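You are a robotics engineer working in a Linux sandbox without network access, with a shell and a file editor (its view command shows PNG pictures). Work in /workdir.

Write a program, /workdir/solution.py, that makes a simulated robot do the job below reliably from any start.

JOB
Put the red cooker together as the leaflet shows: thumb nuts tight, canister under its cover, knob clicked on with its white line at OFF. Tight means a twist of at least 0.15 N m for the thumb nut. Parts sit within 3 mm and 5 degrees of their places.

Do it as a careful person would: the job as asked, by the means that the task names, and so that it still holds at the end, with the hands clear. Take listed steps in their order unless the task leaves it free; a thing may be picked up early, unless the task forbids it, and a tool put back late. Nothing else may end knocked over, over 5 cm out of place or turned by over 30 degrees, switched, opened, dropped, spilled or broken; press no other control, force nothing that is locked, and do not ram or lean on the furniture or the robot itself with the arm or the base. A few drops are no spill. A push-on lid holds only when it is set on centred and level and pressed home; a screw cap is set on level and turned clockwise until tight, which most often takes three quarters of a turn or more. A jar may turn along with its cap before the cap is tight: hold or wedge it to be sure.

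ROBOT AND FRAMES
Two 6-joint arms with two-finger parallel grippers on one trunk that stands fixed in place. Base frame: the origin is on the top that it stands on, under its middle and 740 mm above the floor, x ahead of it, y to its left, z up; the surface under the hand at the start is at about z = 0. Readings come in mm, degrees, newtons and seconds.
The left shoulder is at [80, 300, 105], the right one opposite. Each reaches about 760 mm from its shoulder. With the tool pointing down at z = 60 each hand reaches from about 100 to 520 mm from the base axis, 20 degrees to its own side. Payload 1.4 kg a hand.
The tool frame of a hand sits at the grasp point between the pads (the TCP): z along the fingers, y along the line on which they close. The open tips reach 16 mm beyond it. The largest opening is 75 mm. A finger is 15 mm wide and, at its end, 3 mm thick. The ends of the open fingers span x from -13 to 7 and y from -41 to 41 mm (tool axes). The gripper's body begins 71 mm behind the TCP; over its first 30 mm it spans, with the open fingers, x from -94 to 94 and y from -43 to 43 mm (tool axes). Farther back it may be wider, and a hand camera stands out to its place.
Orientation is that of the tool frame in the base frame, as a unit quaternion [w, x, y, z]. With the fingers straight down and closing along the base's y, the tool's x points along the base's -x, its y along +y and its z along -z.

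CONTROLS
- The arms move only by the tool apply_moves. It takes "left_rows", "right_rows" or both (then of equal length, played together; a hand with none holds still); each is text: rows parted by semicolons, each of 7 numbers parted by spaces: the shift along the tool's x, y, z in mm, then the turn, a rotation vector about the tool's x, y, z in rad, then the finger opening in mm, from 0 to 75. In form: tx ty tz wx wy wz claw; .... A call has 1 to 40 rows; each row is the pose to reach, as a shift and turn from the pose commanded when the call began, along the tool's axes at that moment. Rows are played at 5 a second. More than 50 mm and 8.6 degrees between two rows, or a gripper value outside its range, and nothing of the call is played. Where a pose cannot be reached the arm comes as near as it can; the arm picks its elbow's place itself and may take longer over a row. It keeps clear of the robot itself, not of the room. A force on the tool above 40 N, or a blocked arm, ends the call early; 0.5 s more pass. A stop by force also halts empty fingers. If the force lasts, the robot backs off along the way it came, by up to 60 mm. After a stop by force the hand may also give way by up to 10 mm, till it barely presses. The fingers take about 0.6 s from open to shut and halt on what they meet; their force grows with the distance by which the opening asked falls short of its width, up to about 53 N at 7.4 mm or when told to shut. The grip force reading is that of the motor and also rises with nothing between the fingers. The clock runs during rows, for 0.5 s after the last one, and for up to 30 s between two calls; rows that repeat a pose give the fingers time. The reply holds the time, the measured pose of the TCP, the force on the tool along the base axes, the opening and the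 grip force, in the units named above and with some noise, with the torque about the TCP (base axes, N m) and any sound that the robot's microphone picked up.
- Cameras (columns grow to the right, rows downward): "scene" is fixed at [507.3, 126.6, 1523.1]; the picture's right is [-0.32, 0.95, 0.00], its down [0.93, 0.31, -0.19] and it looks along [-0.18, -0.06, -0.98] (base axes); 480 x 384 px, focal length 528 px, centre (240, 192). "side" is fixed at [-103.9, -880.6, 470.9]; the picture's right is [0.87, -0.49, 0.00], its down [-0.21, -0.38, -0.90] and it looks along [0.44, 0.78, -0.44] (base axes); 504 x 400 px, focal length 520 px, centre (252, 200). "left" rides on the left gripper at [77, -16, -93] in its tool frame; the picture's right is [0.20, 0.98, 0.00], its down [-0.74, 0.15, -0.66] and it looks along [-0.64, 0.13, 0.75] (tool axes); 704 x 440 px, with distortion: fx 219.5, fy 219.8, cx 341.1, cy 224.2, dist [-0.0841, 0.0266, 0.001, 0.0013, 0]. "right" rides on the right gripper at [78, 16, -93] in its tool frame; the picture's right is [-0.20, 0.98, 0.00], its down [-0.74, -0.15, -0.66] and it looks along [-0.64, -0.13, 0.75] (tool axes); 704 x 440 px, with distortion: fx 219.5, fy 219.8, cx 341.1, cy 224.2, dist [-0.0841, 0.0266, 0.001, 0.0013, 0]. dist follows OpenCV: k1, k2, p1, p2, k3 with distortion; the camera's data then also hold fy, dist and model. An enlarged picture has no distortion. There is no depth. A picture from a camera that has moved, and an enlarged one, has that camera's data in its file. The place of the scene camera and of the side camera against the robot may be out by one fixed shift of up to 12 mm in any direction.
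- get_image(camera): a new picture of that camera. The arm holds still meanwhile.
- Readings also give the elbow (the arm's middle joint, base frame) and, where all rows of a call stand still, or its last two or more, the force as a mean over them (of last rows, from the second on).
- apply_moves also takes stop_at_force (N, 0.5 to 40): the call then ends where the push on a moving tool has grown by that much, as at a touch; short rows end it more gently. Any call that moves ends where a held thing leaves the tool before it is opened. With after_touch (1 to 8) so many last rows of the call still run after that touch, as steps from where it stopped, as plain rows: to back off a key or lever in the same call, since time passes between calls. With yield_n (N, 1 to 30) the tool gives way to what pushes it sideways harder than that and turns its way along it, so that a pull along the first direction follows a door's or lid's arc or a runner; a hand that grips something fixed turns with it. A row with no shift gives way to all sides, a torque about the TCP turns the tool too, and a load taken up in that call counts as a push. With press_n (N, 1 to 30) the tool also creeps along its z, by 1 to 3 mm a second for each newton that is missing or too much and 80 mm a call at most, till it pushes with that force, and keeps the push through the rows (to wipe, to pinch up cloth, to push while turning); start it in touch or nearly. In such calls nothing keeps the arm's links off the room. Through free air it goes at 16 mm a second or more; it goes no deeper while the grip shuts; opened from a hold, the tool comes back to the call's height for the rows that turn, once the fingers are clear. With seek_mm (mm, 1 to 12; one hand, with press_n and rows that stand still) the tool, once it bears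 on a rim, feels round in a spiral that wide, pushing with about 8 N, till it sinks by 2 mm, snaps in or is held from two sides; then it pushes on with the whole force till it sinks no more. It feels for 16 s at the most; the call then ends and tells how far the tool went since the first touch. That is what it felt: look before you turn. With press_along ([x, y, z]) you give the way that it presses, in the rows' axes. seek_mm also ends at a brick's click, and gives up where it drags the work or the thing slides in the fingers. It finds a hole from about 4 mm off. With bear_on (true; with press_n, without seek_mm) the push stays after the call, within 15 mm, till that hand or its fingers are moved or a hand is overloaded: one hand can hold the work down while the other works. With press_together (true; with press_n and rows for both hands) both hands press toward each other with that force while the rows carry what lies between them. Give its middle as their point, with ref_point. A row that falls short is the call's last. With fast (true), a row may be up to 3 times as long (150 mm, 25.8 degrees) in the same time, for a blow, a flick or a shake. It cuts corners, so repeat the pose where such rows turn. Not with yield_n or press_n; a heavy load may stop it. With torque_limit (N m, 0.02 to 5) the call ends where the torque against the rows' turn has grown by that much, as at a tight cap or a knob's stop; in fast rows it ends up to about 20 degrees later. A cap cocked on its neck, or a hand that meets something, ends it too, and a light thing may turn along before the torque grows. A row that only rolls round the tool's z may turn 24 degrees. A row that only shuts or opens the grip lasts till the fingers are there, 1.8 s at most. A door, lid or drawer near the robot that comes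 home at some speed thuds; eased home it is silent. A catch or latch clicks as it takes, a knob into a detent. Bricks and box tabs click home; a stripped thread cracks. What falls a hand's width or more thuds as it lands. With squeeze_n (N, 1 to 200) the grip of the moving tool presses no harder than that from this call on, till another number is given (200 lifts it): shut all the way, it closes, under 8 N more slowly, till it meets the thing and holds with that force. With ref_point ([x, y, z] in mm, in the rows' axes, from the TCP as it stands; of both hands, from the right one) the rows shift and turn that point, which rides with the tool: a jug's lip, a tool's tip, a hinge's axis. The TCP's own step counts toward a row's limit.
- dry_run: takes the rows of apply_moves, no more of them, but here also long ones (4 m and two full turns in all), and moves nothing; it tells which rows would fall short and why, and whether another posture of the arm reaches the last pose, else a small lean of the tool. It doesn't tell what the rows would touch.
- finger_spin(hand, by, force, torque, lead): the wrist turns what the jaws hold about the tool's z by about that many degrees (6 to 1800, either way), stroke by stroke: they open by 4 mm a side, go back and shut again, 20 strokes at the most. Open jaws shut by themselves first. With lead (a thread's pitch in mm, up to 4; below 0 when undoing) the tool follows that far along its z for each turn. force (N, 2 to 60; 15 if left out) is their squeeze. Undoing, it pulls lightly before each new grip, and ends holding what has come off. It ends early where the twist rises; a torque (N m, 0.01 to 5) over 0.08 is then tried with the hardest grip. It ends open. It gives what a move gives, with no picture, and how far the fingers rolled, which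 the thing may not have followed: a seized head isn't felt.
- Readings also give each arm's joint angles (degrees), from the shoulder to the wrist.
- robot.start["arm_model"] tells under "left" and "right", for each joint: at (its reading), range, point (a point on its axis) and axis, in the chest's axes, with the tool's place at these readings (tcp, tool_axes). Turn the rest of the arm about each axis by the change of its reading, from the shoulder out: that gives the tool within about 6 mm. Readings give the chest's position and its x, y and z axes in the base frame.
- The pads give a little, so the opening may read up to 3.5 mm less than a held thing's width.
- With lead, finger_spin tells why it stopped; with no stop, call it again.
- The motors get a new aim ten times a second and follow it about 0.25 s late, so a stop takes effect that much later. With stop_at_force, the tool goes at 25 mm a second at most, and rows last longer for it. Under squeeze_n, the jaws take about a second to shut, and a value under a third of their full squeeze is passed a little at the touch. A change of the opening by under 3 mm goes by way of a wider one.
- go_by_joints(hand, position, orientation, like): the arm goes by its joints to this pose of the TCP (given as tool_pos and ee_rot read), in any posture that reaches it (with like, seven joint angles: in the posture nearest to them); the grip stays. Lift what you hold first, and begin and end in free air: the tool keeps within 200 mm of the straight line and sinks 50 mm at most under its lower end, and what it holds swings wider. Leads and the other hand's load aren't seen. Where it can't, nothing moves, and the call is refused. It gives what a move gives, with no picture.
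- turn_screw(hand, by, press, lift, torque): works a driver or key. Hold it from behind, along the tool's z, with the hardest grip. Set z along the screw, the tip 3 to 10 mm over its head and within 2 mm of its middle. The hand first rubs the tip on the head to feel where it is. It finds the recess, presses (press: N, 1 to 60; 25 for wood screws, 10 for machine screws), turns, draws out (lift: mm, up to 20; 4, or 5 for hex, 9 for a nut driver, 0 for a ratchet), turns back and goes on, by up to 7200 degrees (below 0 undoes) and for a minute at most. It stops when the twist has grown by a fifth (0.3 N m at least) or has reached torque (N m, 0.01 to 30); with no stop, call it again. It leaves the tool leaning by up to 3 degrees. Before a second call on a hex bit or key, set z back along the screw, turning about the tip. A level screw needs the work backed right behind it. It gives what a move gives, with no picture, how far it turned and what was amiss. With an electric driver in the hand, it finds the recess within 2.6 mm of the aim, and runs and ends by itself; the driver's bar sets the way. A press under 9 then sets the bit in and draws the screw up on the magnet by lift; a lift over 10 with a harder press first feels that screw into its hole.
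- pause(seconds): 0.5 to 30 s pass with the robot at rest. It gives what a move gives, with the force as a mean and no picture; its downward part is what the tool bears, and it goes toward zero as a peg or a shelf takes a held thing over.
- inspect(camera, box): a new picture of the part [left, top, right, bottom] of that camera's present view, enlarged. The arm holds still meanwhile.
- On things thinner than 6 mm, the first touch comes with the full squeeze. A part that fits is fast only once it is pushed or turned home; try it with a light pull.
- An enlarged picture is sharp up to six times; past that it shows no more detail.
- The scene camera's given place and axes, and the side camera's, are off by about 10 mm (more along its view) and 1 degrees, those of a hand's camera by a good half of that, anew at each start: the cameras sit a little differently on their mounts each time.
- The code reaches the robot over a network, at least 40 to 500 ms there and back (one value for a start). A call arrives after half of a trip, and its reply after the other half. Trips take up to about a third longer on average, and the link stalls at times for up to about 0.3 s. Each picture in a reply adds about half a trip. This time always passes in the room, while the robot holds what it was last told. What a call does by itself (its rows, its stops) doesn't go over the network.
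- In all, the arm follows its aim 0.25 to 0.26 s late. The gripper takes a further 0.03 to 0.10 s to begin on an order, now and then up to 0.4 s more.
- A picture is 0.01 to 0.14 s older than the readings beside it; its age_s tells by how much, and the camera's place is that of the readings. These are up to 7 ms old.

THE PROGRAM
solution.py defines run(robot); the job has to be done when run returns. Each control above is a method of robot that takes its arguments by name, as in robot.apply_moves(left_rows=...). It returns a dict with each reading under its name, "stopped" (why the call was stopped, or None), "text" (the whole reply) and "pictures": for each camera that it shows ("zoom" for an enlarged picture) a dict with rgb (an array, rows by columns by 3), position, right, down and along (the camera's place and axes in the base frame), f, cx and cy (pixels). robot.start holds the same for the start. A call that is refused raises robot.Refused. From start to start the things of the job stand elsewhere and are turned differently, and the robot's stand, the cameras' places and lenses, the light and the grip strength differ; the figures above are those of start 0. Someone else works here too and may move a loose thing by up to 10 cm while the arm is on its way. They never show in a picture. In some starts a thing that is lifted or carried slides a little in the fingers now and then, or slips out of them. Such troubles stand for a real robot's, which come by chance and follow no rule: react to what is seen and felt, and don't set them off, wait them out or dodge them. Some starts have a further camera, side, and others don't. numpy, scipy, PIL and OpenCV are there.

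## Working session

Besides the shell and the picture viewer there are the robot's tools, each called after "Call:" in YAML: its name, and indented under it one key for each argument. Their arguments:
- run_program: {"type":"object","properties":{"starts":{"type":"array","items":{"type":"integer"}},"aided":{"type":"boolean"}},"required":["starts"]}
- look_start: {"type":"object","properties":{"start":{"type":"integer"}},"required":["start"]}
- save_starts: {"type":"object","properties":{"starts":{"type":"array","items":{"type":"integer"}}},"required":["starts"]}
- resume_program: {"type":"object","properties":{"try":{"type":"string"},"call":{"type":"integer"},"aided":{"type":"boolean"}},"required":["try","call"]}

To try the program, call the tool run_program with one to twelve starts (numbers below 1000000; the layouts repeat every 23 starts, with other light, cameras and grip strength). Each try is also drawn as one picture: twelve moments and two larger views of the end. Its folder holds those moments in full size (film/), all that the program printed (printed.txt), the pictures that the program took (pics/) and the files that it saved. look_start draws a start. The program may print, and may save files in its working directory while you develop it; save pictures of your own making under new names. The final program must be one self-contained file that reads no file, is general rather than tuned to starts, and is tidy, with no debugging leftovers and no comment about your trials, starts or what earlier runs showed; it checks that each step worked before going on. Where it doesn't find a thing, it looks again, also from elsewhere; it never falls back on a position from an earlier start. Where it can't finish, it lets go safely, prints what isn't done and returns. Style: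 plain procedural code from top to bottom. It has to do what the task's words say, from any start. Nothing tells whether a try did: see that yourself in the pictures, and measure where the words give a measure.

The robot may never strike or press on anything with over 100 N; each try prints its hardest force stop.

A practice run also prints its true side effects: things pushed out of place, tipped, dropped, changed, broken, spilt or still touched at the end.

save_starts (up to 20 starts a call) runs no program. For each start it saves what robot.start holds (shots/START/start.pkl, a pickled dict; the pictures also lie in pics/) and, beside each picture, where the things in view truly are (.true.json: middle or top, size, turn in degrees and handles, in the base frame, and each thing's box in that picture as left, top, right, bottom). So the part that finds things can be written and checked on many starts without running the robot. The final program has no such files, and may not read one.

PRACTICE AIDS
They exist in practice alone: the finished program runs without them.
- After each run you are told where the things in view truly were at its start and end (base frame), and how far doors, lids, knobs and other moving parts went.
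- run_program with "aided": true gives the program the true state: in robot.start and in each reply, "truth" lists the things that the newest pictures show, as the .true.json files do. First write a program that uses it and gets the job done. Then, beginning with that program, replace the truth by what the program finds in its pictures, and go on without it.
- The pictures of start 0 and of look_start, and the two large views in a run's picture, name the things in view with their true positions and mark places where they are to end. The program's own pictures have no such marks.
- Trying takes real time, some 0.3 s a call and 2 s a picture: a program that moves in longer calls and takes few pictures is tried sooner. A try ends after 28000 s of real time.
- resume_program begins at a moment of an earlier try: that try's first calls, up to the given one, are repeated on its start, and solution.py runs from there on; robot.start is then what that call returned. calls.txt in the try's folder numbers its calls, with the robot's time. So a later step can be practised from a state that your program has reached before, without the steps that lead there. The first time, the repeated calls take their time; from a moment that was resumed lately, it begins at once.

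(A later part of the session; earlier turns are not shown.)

```bash
cd /workdir && sed -n 420,470p src/j_job.py; cat src/e_room.py src/f_move.py
```

```text
                arm.failures.append(tool(arm))
        if all(holder_of(kind, seat) for seat in seats):
            return True
    return False


def wake(robot):
    cell.robot, cell.lenses = robot, robot.start['pictures']
    cell.arms = [make_arm('left', 1), make_arm('right', -1)]
    cell.things, cell.fixtures, cell.cooker, cell.bare = [], [], None, np.zeros(PLAN.shape[:2], bool)
    cell.scene = cell.given_scene = make_view(cell.lenses['scene']).T
    take_readings(robot.start)
    for arm in cell.arms:
        arm.mount = arm.seen_mount = arm.given_mount = inv(read_pose(robot.start, arm)) @ make_view(cell.lenses[arm.name]).T
        start_afresh(arm)


def get_ready():
    """Find the cooker and the parts, and calibrate the cameras and arms against the cooker."""
    find_cooker()
    for arm in cell.arms:
        park(arm)
    view = snap(None, carry(cell.cooker.T, COOKER.corners), 30)
    sightings = [(view, sight(view, COOKER.shape, [cell.cooker.T], 8, stiffness(25, 1.5)))]
    for arm in cell.arms[::-1]:
        park(other(arm))
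        sightings = calibrate(arm, sightings)
    survey(PARTS, closely=False)
    cell.fixtures = [hulls_at(solid(rect(-8, 32, -7, 7), -8, 16), t.T)[0] for t in loose(PRONG) if on_edge(PRONG, t.T)]
    cell.fixtures += [hulls_at(solid(rect(-28, 28, -55, 55), -37, -12), t.T)[0] for t in loose(CANISTER)]


def run(robot):
    wake(robot)
    todo = list(STEPS)
    try:
        get_ready()
        while todo and do_step(*todo[0]):
            todo.pop(0)
        if todo:
            clear_hands()
        for arm in cell.arms:
            park(arm)
    except Setback as setback:
        print(f'Stopped: {setback}.')
    print('Not fitted: ' + ', '.join(kind.name for kind, _ in todo) + '.' if todo else 'The cooker is put together.')


# ---------------------------------------------------------------- what is known of the room

cell = Record()


class Setback(Exception):
    """A step did not work out and has to be taken again."""


def make_arm(name, side):
    """The true joint angles differ from the read ones by the offsets, and the whole hand is off by the drift.

    For the readings to come out as wanted, the motors have to aim beyond them by the sag.
    """
    zero = np.zeros(6)
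    return Record(name=name, side=side, offsets=zero, drift=np.zeros(3), read=zero, want=zero, sag=zero, aim=zero,
                  in_step=False, gap=75.0, held=None, width=0.0, grip=EYE, first_grip=EYE,
                  failures=[], given_mount=EYE, seen_mount=EYE, mount=EYE)


def make_thing(kind, T):
    """Once a thing is mounted, its place holds its pose in the cooker's frame."""
    return Record(kind=kind, T=T, place=None)


def other(arm):
    return cell.arms[arm is cell.arms[0]]


def pose_at(arm, q):
    """The tool's true pose when the joints read q."""
    return shift(*arm.drift) @ links(arm.side, q + arm.offsets)[-1]


def joints_at(arm, T):
    return joints_for(arm.side, shift(*-arm.drift) @ T) - arm.offsets


def tool(arm):
    return pose_at(arm, arm.read)


def body_at(arm, q, hand):
    foot, forearm, balls = arm_balls(arm.side, q + arm.offsets, hand)
    return foot, forearm + [*arm.drift, 0], balls + [*arm.drift, 0]


def middle_of(thing):
    return carry(thing.T, thing.kind.middle)


def on_edge(kind, T):
    """Whether this is a prong that stands upright."""
    return kind is PRONG and tilt_of(T) < 38


def forget(thing):
    cell.things = [t for t in cell.things if t is not thing or t.place is not None]


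def hulls_at(m, T, swell=0.0):
    return [planes @ inv(T) - [0, 0, 0, swell] for planes in m.hulls]


def leaflet():
    """The space behind the cooker where the leaflet leans."""
    return hull([[x, cell.middle + y, z] for y in (-235, 235) for x, z in ((cell.foot, 0), (900, 0), (cell.foot + 200, 275), (900, 275))])


def footings():
    """The foot of the robot's pole and the foot plates of its arms."""
    return merge(cone(56, 0, 56, 65, 9), *[solid(rect(20, 100, y - 104, y + 104), 0, 8) for y in (300, -300)])


def fence():
    """The table, the robot's footings and pole, the leaflet, and the walls behind and to the left."""
    pole = merge(cone(40, 0, 40, 130, 9), moved(cone(30, 0, 80, 800, 9), shift(z=110) @ turn(1, -20)))
    hulls = [np.array([[0, 0, 1, 3.0]])] + footings().hulls + pole.hulls
    if cell.cooker:
        spots = np.array([middle_of(thing) for thing in cell.things])
        back, left = max(725, spots[:, 0].max() + 60), max(cell.middle + 580, spots[:, 1].max() + 60)
        hulls += leaflet().hulls + [np.array([[-1, 0, 0, back]]), np.array([[0, -1, 0, left]])]
    return hulls


def obstacles(without=(), extra=()):
    """All that a hand must keep off. Loose things are given a wider berth."""
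    hulls = fence() + cell.fixtures + list(extra)
    for thing in cell.things:
        if not any(thing is t for t in (*without, *[arm.held for arm in cell.arms])):
            exact = thing.kind is COOKER or thing.place is not None
            hulls += hulls_at(thing.kind.shape, thing.T, 0 if exact else 3)
    return bundle(hulls)


def room(arm, q, hand, packed, alone=False):
    """The least distance from the arm to the obstacles, and to the robot itself. Alone, the other arm is folded away."""
    foot, forearm, balls = body_at(arm, q, hand)
    moving, mate = np.r_[forearm, balls], other(arm)
    mate_balls = np.concatenate(body_at(mate, folded(-20) if alone else mate.read, hand_balls(mate.side, mate.gap)[::2]))
    as_read = arm_balls(arm.side, q, hand)
    return (clearance(np.r_[foot[-2:], moving], packed),
            min(separation(foot, balls) + 8, separation(as_read[0], as_read[2]), separation(moving, mate_balls) - 20))


def bulk(arm):
    """Balls that cover the hand and what it holds."""
    hand = hand_balls(arm.side, max(arm.gap, cell.reply[arm.name + '_finger_gap']))
    if arm.held is None:
        return hand
    points = arm.held.kind.shape.points
    points = carry(arm.grip, points[::len(points) // 70 + 1])
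    return np.r_[hand, np.c_[points, np.full(len(points), 2.0)]]


# ---------------------------------------------------------------- moving

TUCKED = np.array([-15.0, 85, 65, 90])


def ask(control, **arguments):
    """Call a control of the robot and take in its readings."""
    try:
        reply = getattr(cell.robot, control)(**arguments)
    except cell.robot.Refused as refusal:
        raise Setback(f'{control} was refused: {refusal}') from None
    take_readings(reply)
    return reply


def read_pose(reply, arm):
    T = shift(*reply[arm.name + '_tool_pos'])
    T[:3, :3] = Rotation.from_quat(np.roll(reply[arm.name + '_ee_rot'], -1)).as_matrix()
    return T


def take_readings(reply):
    cell.reply = reply
    for arm in cell.arms:
        arm.read = joints_for(arm.side, read_pose(reply, arm))


def finger_gap(arm):
    return cell.reply[arm.name + '_finger_gap']


def push_on(arm):
    return cell.reply[arm.name + '_force'][2]


def start_afresh(arm):
    arm.aim, arm.want, arm.sag, arm.in_step = arm.read, arm.read, np.zeros(6), False


def play(arm, aims, pace=30.0, **options):
    """Lead the motors through these joint angles, by about pace mm a row. False if the arm was held up."""
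    rows, degrees = [arm.aim], 16 if options.get('fast') else min(7.5, pace / 2)
    for aim in aims:
        poses = [links(arm.side, q)[-1] for q in np.linspace(rows[-1], aim, 7)]
        steps = [inv(a) @ b for a, b in zip(poses, poses[1:])]
        count = 6 * max(max(norm(D[:3, 3]) / pace, angle_of(D) / degrees) for D in steps)
        rows += list(np.linspace(rows[-1], aim, int(count) + 2)[1:])
    rows = rows[1:] + rows[-1:]
    for first in range(0, len(rows), 40):
        back = inv(links(arm.side, arm.aim)[-1])
        text = '; '.join(' '.join(f'{v:.5f}' for v in (*to_twist(back @ links(arm.side, q)[-1]), arm.gap))
                         for q in rows[first:first + 40])
        reply = ask('apply_moves', **{arm.name + '_rows': text}, **options)
        arm.aim = rows[first:first + 40][-1]
        if reply['stopped'] or 'out of reach' in reply['text']:
            start_afresh(arm)
            return False
    return True


def follow(arm, path, pace=30.0, **options):
    """Go through these readings of the joints, allowing for the sag so far."""
    arm.want = path[-1]
    return play(arm, np.clip(np.array(path) + arm.sag, LOWEST + 0.5, HIGHEST - 0.5), pace, **options)


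def straight(arm, goal, pace):
    """Joint angles along the straight line to the goal."""
    start = pose_at(arm, arm.want)
    way = to_twist(inv(start) @ goal)
    count = int(max(norm(way[:3]), 2 * np.degrees(norm(way[3:]))) / (0.7 * pace)) + 1
    path = joints_at(arm, np.array([start @ from_twist(way * k / count) for k in range(1, count + 1)]))
    if leeway(path[-1]).min() < -1:
        raise Setback('the pose is out of reach')
    return path


def glide(arm, goal, pace=8.0, **options):
    """Go straight to a tool pose. Gives the way from where the tool came to rest to the goal."""
    if not follow(arm, straight(arm, goal, pace), pace, **options):
        raise Setback(f'the {arm.name} arm was held up')
    return goal[:3, 3] - tool(arm)[:3, 3]


def make_up(arm, miss):
    """From now on aim farther by this way, with the three big joints."""
    J = np.array([(pose_at(arm, arm.read + 0.01 * e) - tool(arm))[:3, 3] for e in np.eye(6)[:3]]).T * 100
    arm.sag = arm.sag + np.r_[np.linalg.solve(J.T @ J + 0.02 * np.eye(3), J.T @ miss), 0, 0, 0]


def learn_sag(arm, gain):
    arm.sag = np.clip(arm.sag + gain * (arm.want - arm.read), -6, 6)


def settle(arm, goal):
    """Go to a tool pose in free air, and learn how far each joint sags there."""
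    for _ in range(3):
        miss = glide(arm, goal, 12)
        if norm(miss) < 2.5 and abs(arm.want - arm.read).max() < 1:
            break
        learn_sag(arm, 0.8)


def swoop(arm, goal, tolerance):
    """Come down onto a pose again and again by the same loop, so that the joints' friction acts alike, until it is met."""
    aside = turn(2, -arm.side * arm.read[0])[:3, 1]
    loop_poses = [shift(*(s * aside + h * UP)) @ goal for s, h in ((0, 4), (3, 8), (3, 8), (1, 6), (0, 4), (0, 2), (0, 0))]
    for _ in range(5):
        if not follow(arm, joints_at(arm, np.array(loop_poses)), 10):
            raise Setback(f'the {arm.name} arm was held up')
        miss = (goal @ arm.grip - tool(arm) @ arm.grip)[:3, 3]
        if norm(miss[:2]) < tolerance and abs(miss[2]) < 1.3 and angle_of(inv(goal) @ tool(arm)) < 0.7:
            break
        learn_sag(arm, 0.85)


def set_gap(arm, gap, **options):
    arm.gap = float(np.clip(gap, 0, 75))
    play(arm, [arm.aim] * 3, **options)


def above(arm, T, height):
    """Joint angles with the tool so high above a pose, leaning outward no more than it must."""
    bearing = np.degrees(np.arctan2(T[1, 3] - 300 * arm.side, T[0, 3] - 60))
    pivot = shift(*T[:3, 3]) @ turn(2, bearing)
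    choices = joints_at(arm, np.array([shift(z=height) @ pivot @ turn(1, -lean) @ inv(pivot) @ T for lean in range(0, 60, 2)]))
    best = choices[np.argmax(np.minimum(leeway(choices).min(1), 3))]
    return np.clip(best, LOWEST + 2, HIGHEST - 2)


def hover(arm, T, height):
    """Joint angles about so high above a pose, and farther out if the hand needs room from its own arm."""
    outward = unit(np.r_[T[0, 3] - 60, T[1, 3] - 300 * arm.side, 0])
    choices = [above(arm, shift(*out * outward) @ T, height) for out in (0, 10, 20, 30, 45)]
    hand, packed = bulk(arm), obstacles()
    return max(choices, key=lambda q: min(*room(arm, q, hand, packed), 8))


def route(arm, goal, margin):
    """The lowest way to the goal by the joints that keeps the margin from everything, else the clearest.

    Also gives by how much it falls short of the margin.
    """
    hand, packed, start, random = bulk(arm), obstacles(), arm.read, np.random.default_rng(0)
    ends = np.array([pose_at(arm, q) for q in (start, goal)])
    slack = np.array([room(arm, q, hand, packed) for q in (start, goal)])

    def way_out(k, height, tuck, stray):
        up = above(arm, ends[k], height) if height and ends[k][2, 2] < -0.5 else (start, goal)[k]
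        out = up + np.r_[0, tuck * (TUCKED - up[1:5]), 0] + random.normal(0, stray, 6) * [1, 1, 1, 1, 1, 2]
        return [up, np.clip(out, LOWEST + 2, HIGHEST - 2) if stray else out]

    def judge(path, to_beat):
        verdict = (False, 0.0)
        for q in np.concatenate([np.linspace(a, b, int(abs(b - a).max() / 4) + 2)[1:] for a, b in zip([start] + path, path)]):
            rooms, away = room(arm, q, hand, packed), norm(ends[:, :3, 3] - pose_at(arm, q)[:3, 3])
            wanted = np.minimum([margin, 8], (slack - 2 + 0.3 * away[:, None]).min(0))
            verdict = bool((rooms < np.minimum(slack.min(0), 6) - 4).any()), max(verdict[1], *(wanted - rooms))
            if verdict >= to_beat:
                break
        return verdict

    plain = [(0, 0, 0), (40, 0, 0), (80, 0, 0), (120, 0, 0), (50, 0.3, 0), (50, 0.6, 0), (50, 1, 0), (0, 0.5, 0), (0, 1, 0)]
    best, best_path = (True, 0.0), None
    for count, style in enumerate(plain + list(random.uniform([0, 0, 4], [60, 0.8, 14], (300, 3)))):
        path = [start, *way_out(0, *style), *way_out(1, *style)[::-1], goal]
        path = [b for a, b in zip(path, path[1:]) if abs(b - a).max() > 1e-6] or [goal]
        verdict = judge(path, best)
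        if verdict < best:
            best, best_path = verdict, path
        if best <= (False, 0 if count < len(plain) - 1 else margin * (0.3 + count / 200)):
            break
    if best_path is None:
        raise Setback(f'the {arm.name} arm has no clear way')
    return best_path, best[1]


def travel(arm, goal, margin=20.0):
    """Go to joint angles through free air. Out there, bring the record of the motors' aim back in step."""
    path, shortfall = route(arm, goal, margin)
    if not follow(arm, path, 22 if arm.held or shortfall > margin / 3 else 36):
        raise Setback(f'the {arm.name} arm was held up')
    if not arm.in_step:
        T = links(arm.side, arm.aim)[-1]
        ask('go_by_joints', hand=arm.name, position=T[:3, 3].tolist(),
            orientation=np.roll(Rotation.from_matrix(T[:3, :3]).as_quat(), 1).tolist())
        arm.in_step = True


def park(arm, bearings=(-45, -25)):
    """Fold the arm away, at the first of the bearings where there is room."""
    hand, packed = bulk(arm), obstacles()
    q = folded(next((b for b in bearings if min(room(arm, folded(b), hand, packed)) > 20), 0))
    if abs(q - arm.read).max() > 8:
        travel(arm, q)
```

```bash
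cd /workdir && cat src/g_look.py src/h_survey.py
```

```text
# ---------------------------------------------------------------- looking

def eye_of(arm):
    """The true pose of a hand's camera or, with no arm, of the scene camera."""
    return tool(arm) @ arm.mount if arm else cell.scene


def eye_for(view):
    """Where a picture was taken from, by what is known now."""
    return pose_at(view.arm, view.read) @ view.arm.mount if view.arm else cell.scene


def picture_of(arm, box):
    """An enlarged picture, with the camera's true pose and with the pieces of the robot that screen its view."""
    reply = cell.robot.inspect(camera=arm.name if arm else 'scene', box=[int(v) for v in box])
    view = make_view(reply['pictures']['zoom'])
    if arm:
        arm.read = view.read = joints_for(arm.side, view.T @ inv(arm.given_mount))
        view.screens = hulls_at(finger_hulls(finger_gap(arm)), inv(arm.mount))
    else:
        limbs = [balls for a in cell.arms for balls in body_at(a, a.read, hand_balls(a.side, a.gap))]
        view.screens = hulls_at(merge(*map(wrapped, limbs)), inv(cell.scene))
    view.arm, view.T = arm, eye_of(arm)
    return view


def snap(arm, points, border=0.0):
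    """A picture that takes in the points and a border of so many mm round them."""
    lens = cell.lenses[arm.name if arm else 'scene']
    size = np.array(lens['rgb'].shape[1::-1])
    seen = carry(inv(eye_of(arm)), points)
    rays = np.concatenate([(seen[:, :2] + b) / np.maximum(seen[:, 2:], 20) for b in (border, -border)])
    rays = np.clip(rays, [-1.7, -1.1], [1.7, 0.55 if arm else 1.1])
    k1, k2 = lens.get('dist', np.zeros(2))[:2]
    square = (rays ** 2).sum(1, keepdims=True)
    pixels = np.clip([lens['cx'], lens['cy']] + lens['f'] * rays * (1 + k1 * square + k2 * square ** 2), 0, size)
    half = size / 2 * max((np.ptp(pixels, axis=0) / size).max(), 0.2)
    middle = np.clip((pixels.min(0) + pixels.max(0)) / 2, half, size - half)
    return picture_of(arm, np.r_[middle - half, middle + half])


def blockers_in(view, things=()):
    hulls = list(view.screens)
    for thing in things:
        held = view.arm and view.arm.held is thing
        hulls += hulls_at(thing.kind.shape, inv(view.arm.mount) @ view.arm.grip if held else inv(view.T) @ thing.T, 1.0)
    return hulls


def sight(view, m, guesses, reach, trust, behind=(), keep=5):
    """Fit a model within reach mm of any of the guesses. Gives its best pose, how well that matches, and how firmly."""
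    blockers = blockers_in(view, behind)
    guesses = [inv(view.T) @ T for T in guesses]
    pixels = min(reach * view.f / max(carry(guesses[0], m.points.mean(0))[2], 100), 130)
    starts = [(score, T, guess) for guess in guesses for score, T in slide(view, m, guess, pixels, blockers, 2)]
    starts = sorted(starts, key=lambda start: -start[0])[:keep] + [(0, guesses[0], guesses[0])]
    fits = []
    for _, T, guess in starts:
        T, firmness = refine(view, m, T, (14, 9, 5, 3, 2) if pixels > 20 else (7, 4, 3, 2), blockers, guess, trust)
        fits.append(Record(score=match(view, m, T, blockers), T=view.T @ T, seen=T, firmness=firmness))
    return max(fits, key=lambda fit: fit.score)


def showing(kind, T):
    """A part's model at rest. An upright prong has its foot hidden in a socket."""
    return portion(kind.shape, lambda points: points[:, 2] > PRONG.entry) if on_edge(kind, T) else kind.shape


def by_holes(view, T, behind=()):
    """The pan's pose, or that pose after a quarter turn if its two holes show there."""
    holes = portion(PAN.shape, lambda points: abs(points[:, :2]).min(1) > 50)
    holes = portion(holes, lambda points: abs(points[:, :2]).max(1) < 70)
    here, across = [sight(view, holes, [T @ D], 2, stiffness(1, 0.3), behind, keep=1).score for D in (EYE, ACROSS)]
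    return T @ ACROSS if across > max(here + 0.1, 0.35) else T


def over_cooker(point):
    return cell.cooker and (abs(carry(inv(cell.cooker.T), point) - COOKER.middle)[:2] < [158, 120]).all()


def mounted():
    return [thing for thing in cell.things if thing.place is not None]


def loose(kind):
    return [thing for thing in cell.things if thing.kind is kind and thing.place is None]


def holder_of(kind, seat):
    return next((thing for thing in mounted() if thing.kind is kind and norm((thing.place - seat)[:3, 3]) < 20), None)


def assembly():
    return merge(COOKER.shape, *[moved(thing.kind.shape, thing.place) for thing in mounted()])


def set_cooker(T):
    cell.cooker.T = T
    for thing in mounted():
        thing.T = T @ thing.place


# ---------------------------------------------------------------- calibration

def find_fingers(arm):
    """Work out where the camera sits on the hand from how it sees the fingers."""
    m = finger_edges(finger_gap(arm))
    view = snap(arm, carry(tool(arm), m.points), 12)
    view.screens = []
    guesses = [view.T @ shift(z=depth) @ inv(arm.mount) for depth in range(-18, 19, 3)]
    return sight(view, m, guesses, 14, stiffness(6, 0.4), keep=8)


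def weigh(fit, mm, degrees):
    """The square root of a fit's information matrix, allowing for a further error of so many mm and degrees."""
    spread = np.linalg.inv(fit.firmness + stiffness(50, 10)) + np.linalg.inv(stiffness(mm, degrees))
    return np.linalg.cholesky(np.linalg.inv(spread)).T


def adjust(sightings):
    """Find the cooker's pose, the arms' errors and the cameras' poses that agree best with the sightings."""
    first = cell.cooker.T
    spread = np.r_[100, 100, 20, 12, 12, 20, [0.02] * 3, np.tile(np.repeat([0.8, 3, 4, 0.4, 0.004], 3), 2)]
    roots = [weigh(fit, 1, 0.3) if view.arm else weigh(fit, (2, 2, 6), (3, 3, 0.3)) for view, fit in sightings]

    def misses(x, weights):
        v = x * spread
        set_cooker(shift(*first[:2, 3] + v[:2]) @ turn(2, yaw_of(first) + v[2]))
        cell.scene = cell.given_scene @ from_twist(v[3:9])
        for arm, own in zip(cell.arms, (v[9:24], v[24:])):
            arm.offsets, arm.mount = own[:6], from_twist(own[9:]) @ arm.seen_mount
            arm.drift = own[6:9] + (links(arm.side, READY)[-1] - links(arm.side, READY + arm.offsets)[-1])[:3, 3]
        return np.concatenate([x] + [weight * root @ to_twist(inv(eye_for(view) @ fit.seen) @ cell.cooker.T)
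                                     for (view, fit), root, weight in zip(sightings, roots, weights)])

    x, even = np.zeros(len(spread)), np.ones(len(sightings))
    weights = even
    for _ in range(4):
        x = least_squares(misses, x, method='lm', ftol=1e-3, args=(weights,)).x
        weights = 1 / np.hypot(1, norm(misses(x, even)[len(x):].reshape(-1, 6)) / 4)


def lookouts(arm, points, count):
    """Postures, as unlike each other as can be, from which a hand's camera sees most of the points."""
    random = np.random.default_rng(0)
    packed, hand, screen = obstacles(), bulk(arm), hulls_at(finger_hulls(75), inv(arm.mount))
    x, y = points.mean(0)[:2] - [60, 300 * arm.side]
    bearing = -arm.side * np.degrees(np.arctan2(y, x))
    found = []
    for q in random.uniform([bearing - 25, -25, 35, 45, 70, -100], [bearing + 25, 55, 115, 83, 110, 100], (4000, 6)):
        T = pose_at(arm, q)
        if 150 < T[2, 3] < 260 and T[2, 2] < -0.6:
            seen = carry(inv(T @ arm.mount), points)
            inside = (abs(seen[:, 0]) < 1.2 * seen[:, 2]) & (abs(seen[:, 1] + 0.25 * seen[:, 2]) < 0.7 * seen[:, 2])
            share = np.mean(inside & ~hidden(screen, seen, np.zeros(3)))
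            if share > 0.3 and leeway(q).min() > 3 and min(np.subtract(room(arm, q, hand, packed), [50, 20])) > 0:
                found.append((share - norm(seen).mean() / 1500, q))
    found = np.array([q for _, q in sorted(found, key=lambda f: -f[0])[:8 * count]])
    chosen = list(found[:1])
    while 0 < len(chosen) < min(count, len(found)):
        chosen.append(found[norm((found[:, None] - chosen) * [1, 1, 1, 1, 2, 0.4]).min(1).argmax()])
    return chosen


def calibrate_mount(arm):
    """Look at the fingers against several backgrounds until two views agree."""
    fits = []
    for q in lookouts(arm, carry(cell.cooker.T, COOKER.shape.points[::10]), 5):
        travel(arm, q, 40)
        fits.append(find_fingers(arm))
        best = max(fits, key=lambda fit: fit.score)
        if sum(norm(fit.seen[:3, 3] - best.seen[:3, 3]) < 1.2 for fit in fits) > 1:
            break
    arm.mount = arm.seen_mount = inv(best.seen)


def calibrate(arm, sightings):
    """Learn the arm's errors from views of the cooker, searching less widely as the views come to agree."""
    calibrate_mount(arm)
    views = []
    for q in lookouts(arm, carry(cell.cooker.T, COOKER.shape.points[::10]), 7):
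        travel(arm, q, 40)
        ask('pause', seconds=0.5)
        views.append(snap(arm, carry(cell.cooker.T, COOKER.corners), 30))
    random, centre = np.random.default_rng(0), shift(*COOKER.middle)
    fits, doubt = [Record(score=0.0)] * len(views), 1.0
    for _ in range(7):
        for k, view in enumerate(views):
            view.T = eye_for(view)
            swings = random.normal(0, doubt, (int(50 * doubt), 6)) * [15, 15, 12, 0.05, 0.05, 0.05]
            guesses = [cell.cooker.T @ centre @ from_twist(v) @ inv(centre) for v in (np.zeros(6), *swings)]
            fit = sight(view, COOKER.shape, guesses, 45 * doubt, stiffness(30, 6))
            fit = sight(view, COOKER.shape, [fit.T], 4, stiffness(10, 2), keep=1)
            fits[k], view.slopes = max(fits[k], fit, key=lambda f: f.score), {}
        least = max(0.42, (0.75 + 0.15 * doubt) * sorted(fit.score for fit in fits)[-2])
        good = [(view, fit) for view, fit in zip(views, fits) if fit.score > least]
        adjust(sightings + good)
        doubt *= 0.35 if len(good) > 1 else 1
        if doubt < 0.1:
            return sightings + good
    raise Setback(f'the {arm.name} hand camera does not make out the cooker')


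# ---------------------------------------------------------------- finding the parts

PITCH = 3.0
PLAN = np.stack(np.meshgrid(np.arange(10, 760, PITCH), np.arange(-750, 900, PITCH), 12, indexing='ij'), -1)[:, :, 0]
PARTS = [PAN, COVER, CANISTER, RING, NUT, CAP, PRONG, KNOB, BASE]
MAKING_WAY = [[np.array([bearing, 20, 40, 80, 90, 0.0]) for bearing in pair] for pair in ((50, -45), (-20, 50))]


def plan_index(points):
    index = ((points[:, :2] - PLAN[0, 0, :2]) / PITCH).round().astype(int)
    return tuple(np.clip(index, 0, np.array(PLAN.shape[:2]) - 1).T)


def blurred(layer, mm):
    return cv2.GaussianBlur(layer.astype(np.float32), (0, 0), mm / PITCH)


def table_colour(rgb):
    grey = rgb[np.ptp(rgb, axis=-1) < 0.25 * rgb.max(-1)]
    return np.percentile(grey, 60, axis=0) + 1 if len(grey) else np.full(3, 170.0)


def plan_view(view):
    """The picture laid onto the table's plan, in shares of the table's colour, and where the plan is in plain sight."""
    seen = carry(inv(view.T), PLAN)
    pixels = project(view, seen)
    rgb = cv2.remap(view.rgb, pixels.astype(np.float32), None, cv2.INTER_LINEAR, borderMode=cv2.BORDER_REPLICATE)
    shown = (pixels > 0).all(-1) & (pixels < view.size).all(-1) & (norm(seen) < 2 * view.T[2, 3])
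    shown[shown] = ~hidden(view.screens, seen[shown], np.zeros(3))
    if cell.cooker:
        shown &= abs(PLAN[..., 1] - cell.middle) < 620
        shown[shown] = ~hidden(merge(leaflet(), footings()).hulls, PLAN[shown] - [0, 0, 8], view.T[:3, 3])
    return rgb / table_colour(rgb[shown]), shown


def painted(rgb, paint):
    """How surely each pixel has this paint, from 0 to 1."""
    r, g, b = np.moveaxis(rgb + 0.02, -1, 0)
    brightest, darkest = np.max([r, g, b], 0), np.min([r, g, b], 0)
    grey = darkest / brightest - 0.7
    excess = {'red': np.minimum(r - g, 2 * (r - 2 * g + b)) / r - 0.08,
              'brass': np.minimum(g - b, 2 * (2 * g - r - b)) / g - 0.1,
              'blue': (b - r) / b - 0.18,
              'black': np.minimum(0.85 - brightest, 2 * grey) * 0.6,
              'steel': np.minimum(brightest - 0.5, grey)}[paint]
    return np.clip(excess / 0.15, 0, 1).astype(np.float32)


def clues(rgb, shown, kind):
    """Points of the plan where a patch has a part's paint and size, the likeliest first."""
    layer = painted(rgb, kind.paint)
    if kind.paint == 'steel':
        light = rgb.mean(-1)
        layer = np.minimum(10 * abs(blurred(light, 2) - blurred(light, 5)), 1) * cv2.erode(layer, np.ones((3, 3)))
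    if kind.radius < 50:
        stripes = [cv2.morphologyEx(cv2.dilate(layer, np.ones(thick)), cv2.MORPH_OPEN, np.ones(long))
                   for thick, long in (((1, 3), (35, 1)), ((3, 1), (1, 35)))]
        patches = cv2.morphologyEx(layer, cv2.MORPH_OPEN, cv2.getStructuringElement(cv2.MORPH_ELLIPSE, (27, 27)))
        layer = np.maximum(layer - np.maximum(patches, 0.8 * np.max(stripes, 0)), 0)
    heat = blurred(layer * shown, (0.28 if kind is PRONG else 0.45) * kind.radius)
    peaks = (heat >= cv2.dilate(heat, np.ones((9, 9)))) & (heat > 0.06)
    return PLAN[peaks][np.argsort(-heat[peaks])]


def paint_share(view, kind, T):
    outline = cv2.convexHull(project(view, carry(inv(view.T) @ T, kind.corners)).astype(np.int32))
    inside = cv2.fillConvexPoly(np.zeros(view.rgb.shape[:2], np.uint8), outline, 1) > 0
    return painted(view.rgb[inside] / table_colour(view.rgb[~inside]), kind.paint).sum() / max(inside.sum(), 1)


def identify(arm, kind, clue):
    """Fit a part in each way it can lie to an enlarged picture of the clue. Gives score and pose of the best proven."""
    eye = eye_of(arm)[:3, 3]

    def on_ray(point, z):
        return eye + (point - eye) * (z - eye[2]) / (point[2] - eye[2])

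    ground = FLOOR if over_cooker(on_ray(clue, 75)) else 0 if kind is COOKER else BOARD / 2
    view = snap(arm, clue[None], 1.3 * kind.radius + 15)
    reach, found = 0.3 * kind.radius + 9, []
    for rest in kind.rests:
        m = moved(showing(kind, rest), rest)
        start = shift(*on_ray(clue, ground + m.points[:, 2].mean())[:2], ground)
        yaws = np.arange(0, kind.period if tilt_of(rest) < 1 else 360, 15 if kind.radius < 35 else 7.5)
        lean = 8 if kind.radius < 35 else 1.5
        fit = sight(view, m, [start @ turn(2, a) for a in yaws], reach, stiffness((reach, reach, reach / 3), (lean, lean, 10)), keep=6)
        T = shift(*on_ray(fit.T[:3, 3], np.clip(fit.T[2, 3], ground - 4, ground + 8))) @ turn(2, yaw_of(fit.T)) @ rest
        if kind is PAN:
            T = T @ inv(fit.T) @ by_holes(view, fit.T)
        screened = hidden(view.screens, carry(inv(view.T) @ T, kind.shape.points), np.zeros(3)).mean()
        if screened < 0.5 and paint_share(view, kind, T) > 0.25:
            score = fit.score - 0.05 * (tilt_of(rest) > 1) - 0.12 * (screened > 0.25 and kind.radius < 50)
            found.append(((score - kind.proof) * visible_edges(view, m, fit.seen).weights.sum(), score, T))
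    return max(found, key=lambda f: f[0], default=(0.0, 0.0, EYE))[1:]


def missing(kind):
    return kind.count - sum(thing.kind is kind for thing in cell.things)


def search(arm, kinds, on_cooker=False):
    """Look over all that a camera shows for the things that are missing, and note where the table is bare."""
    view = snap(arm, carry(eye_of(arm), [[-170, -110, 100], [170, 110, 100]]))
    rgb, shown = plan_view(view)
    light = blurred(rgb.mean(-1), 4)
    cell.bare |= shown & (np.hypot(*np.gradient(light)) < 0.01) & (painted(rgb, 'steel') > 0.5) & (light > 0.75)

    def strike_off(thing):
        outline = wrapped(placed_balls(thing.T, np.c_[thing.kind.corners, np.full(len(thing.kind.corners), 5)]))
        shown[shown] = ~hidden(outline.hulls, PLAN[shown] - [0, 0, 6], view.T[:3, 3])

    for thing in cell.things:
        if not (on_cooker and (thing.kind is COOKER or thing.kind is PAN and thing.place is not None)):
            strike_off(thing)
    for kind in filter(missing, kinds):
        for clue in clues(rgb, shown, kind)[:3 if kind.radius > 50 else 7 + missing(kind)]:
            if missing(kind) and shown[plan_index(clue[None])][0]:
                score, T = identify(arm, kind, clue)
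                if score > kind.proof and all(norm(middle_of(t) - carry(T, kind.middle)) > 20 for t in cell.things):
                    cell.things.append(make_thing(kind, T))
                    strike_off(cell.things[-1])


def find_cooker():
    for bearing in 0, 40, -20:
        for arm in cell.arms:
            park(arm, [bearing])
        search(None, [COOKER])
        if cell.things:
            cell.cooker, cell.middle = cell.things[0], middle_of(cell.things[0])[1]
            cell.foot = np.clip(carry(cell.cooker.T, COOKER.corners)[:, 0].max() + 15, 500, 530)
            return
    raise Setback('the cooker is not to be seen')


def follow_cooker():
    """See with the scene camera whether the cooker has been moved."""
    view, m = snap(None, carry(cell.cooker.T, COOKER.corners), 60), assembly()
    trust = stiffness((100, 100, 1), (0.5, 0.5, 10))
    still = sight(view, m, [cell.cooker.T], 3, trust, keep=1)
    gone = sight(view, m, [cell.cooker.T @ turn(2, a) for a in range(-20, 21, 2)], 110, trust)
    if gone.score > still.score + 0.1:
        set_cooker(gone.T)


def survey(kinds, closely=True):
    """Find the missing parts of these kinds: with the scene camera while the arms make way in turn, then with the hands'."""
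    for arm in cell.arms:
        park(arm)
    follow_cooker()
    search(None, kinds)
    if mounted():
        search(None, kinds, on_cooker=True)
    for postures in MAKING_WAY:
        if any(map(missing, kinds)):
            for arm, q in sorted(zip(cell.arms, postures), key=lambda pair: pair[1][0]):
                if min(room(arm, q, bulk(arm), obstacles())) > 20:
                    travel(arm, q, 40)
            search(None, kinds)
    for arm in cell.arms:
        for q in [np.array([bearing, *bend, 90, 0.0]) for bend in ((-25, 95, 82), (15, 45, 82)) for bearing in (-60, 0, 60)]:
            if closely and not all(map(loose, kinds)) and min(room(arm, q, bulk(arm), obstacles(), alone=True)) > 20:
                park(other(arm))
                travel(arm, q, 40)
                search(arm, kinds, on_cooker=True)
```

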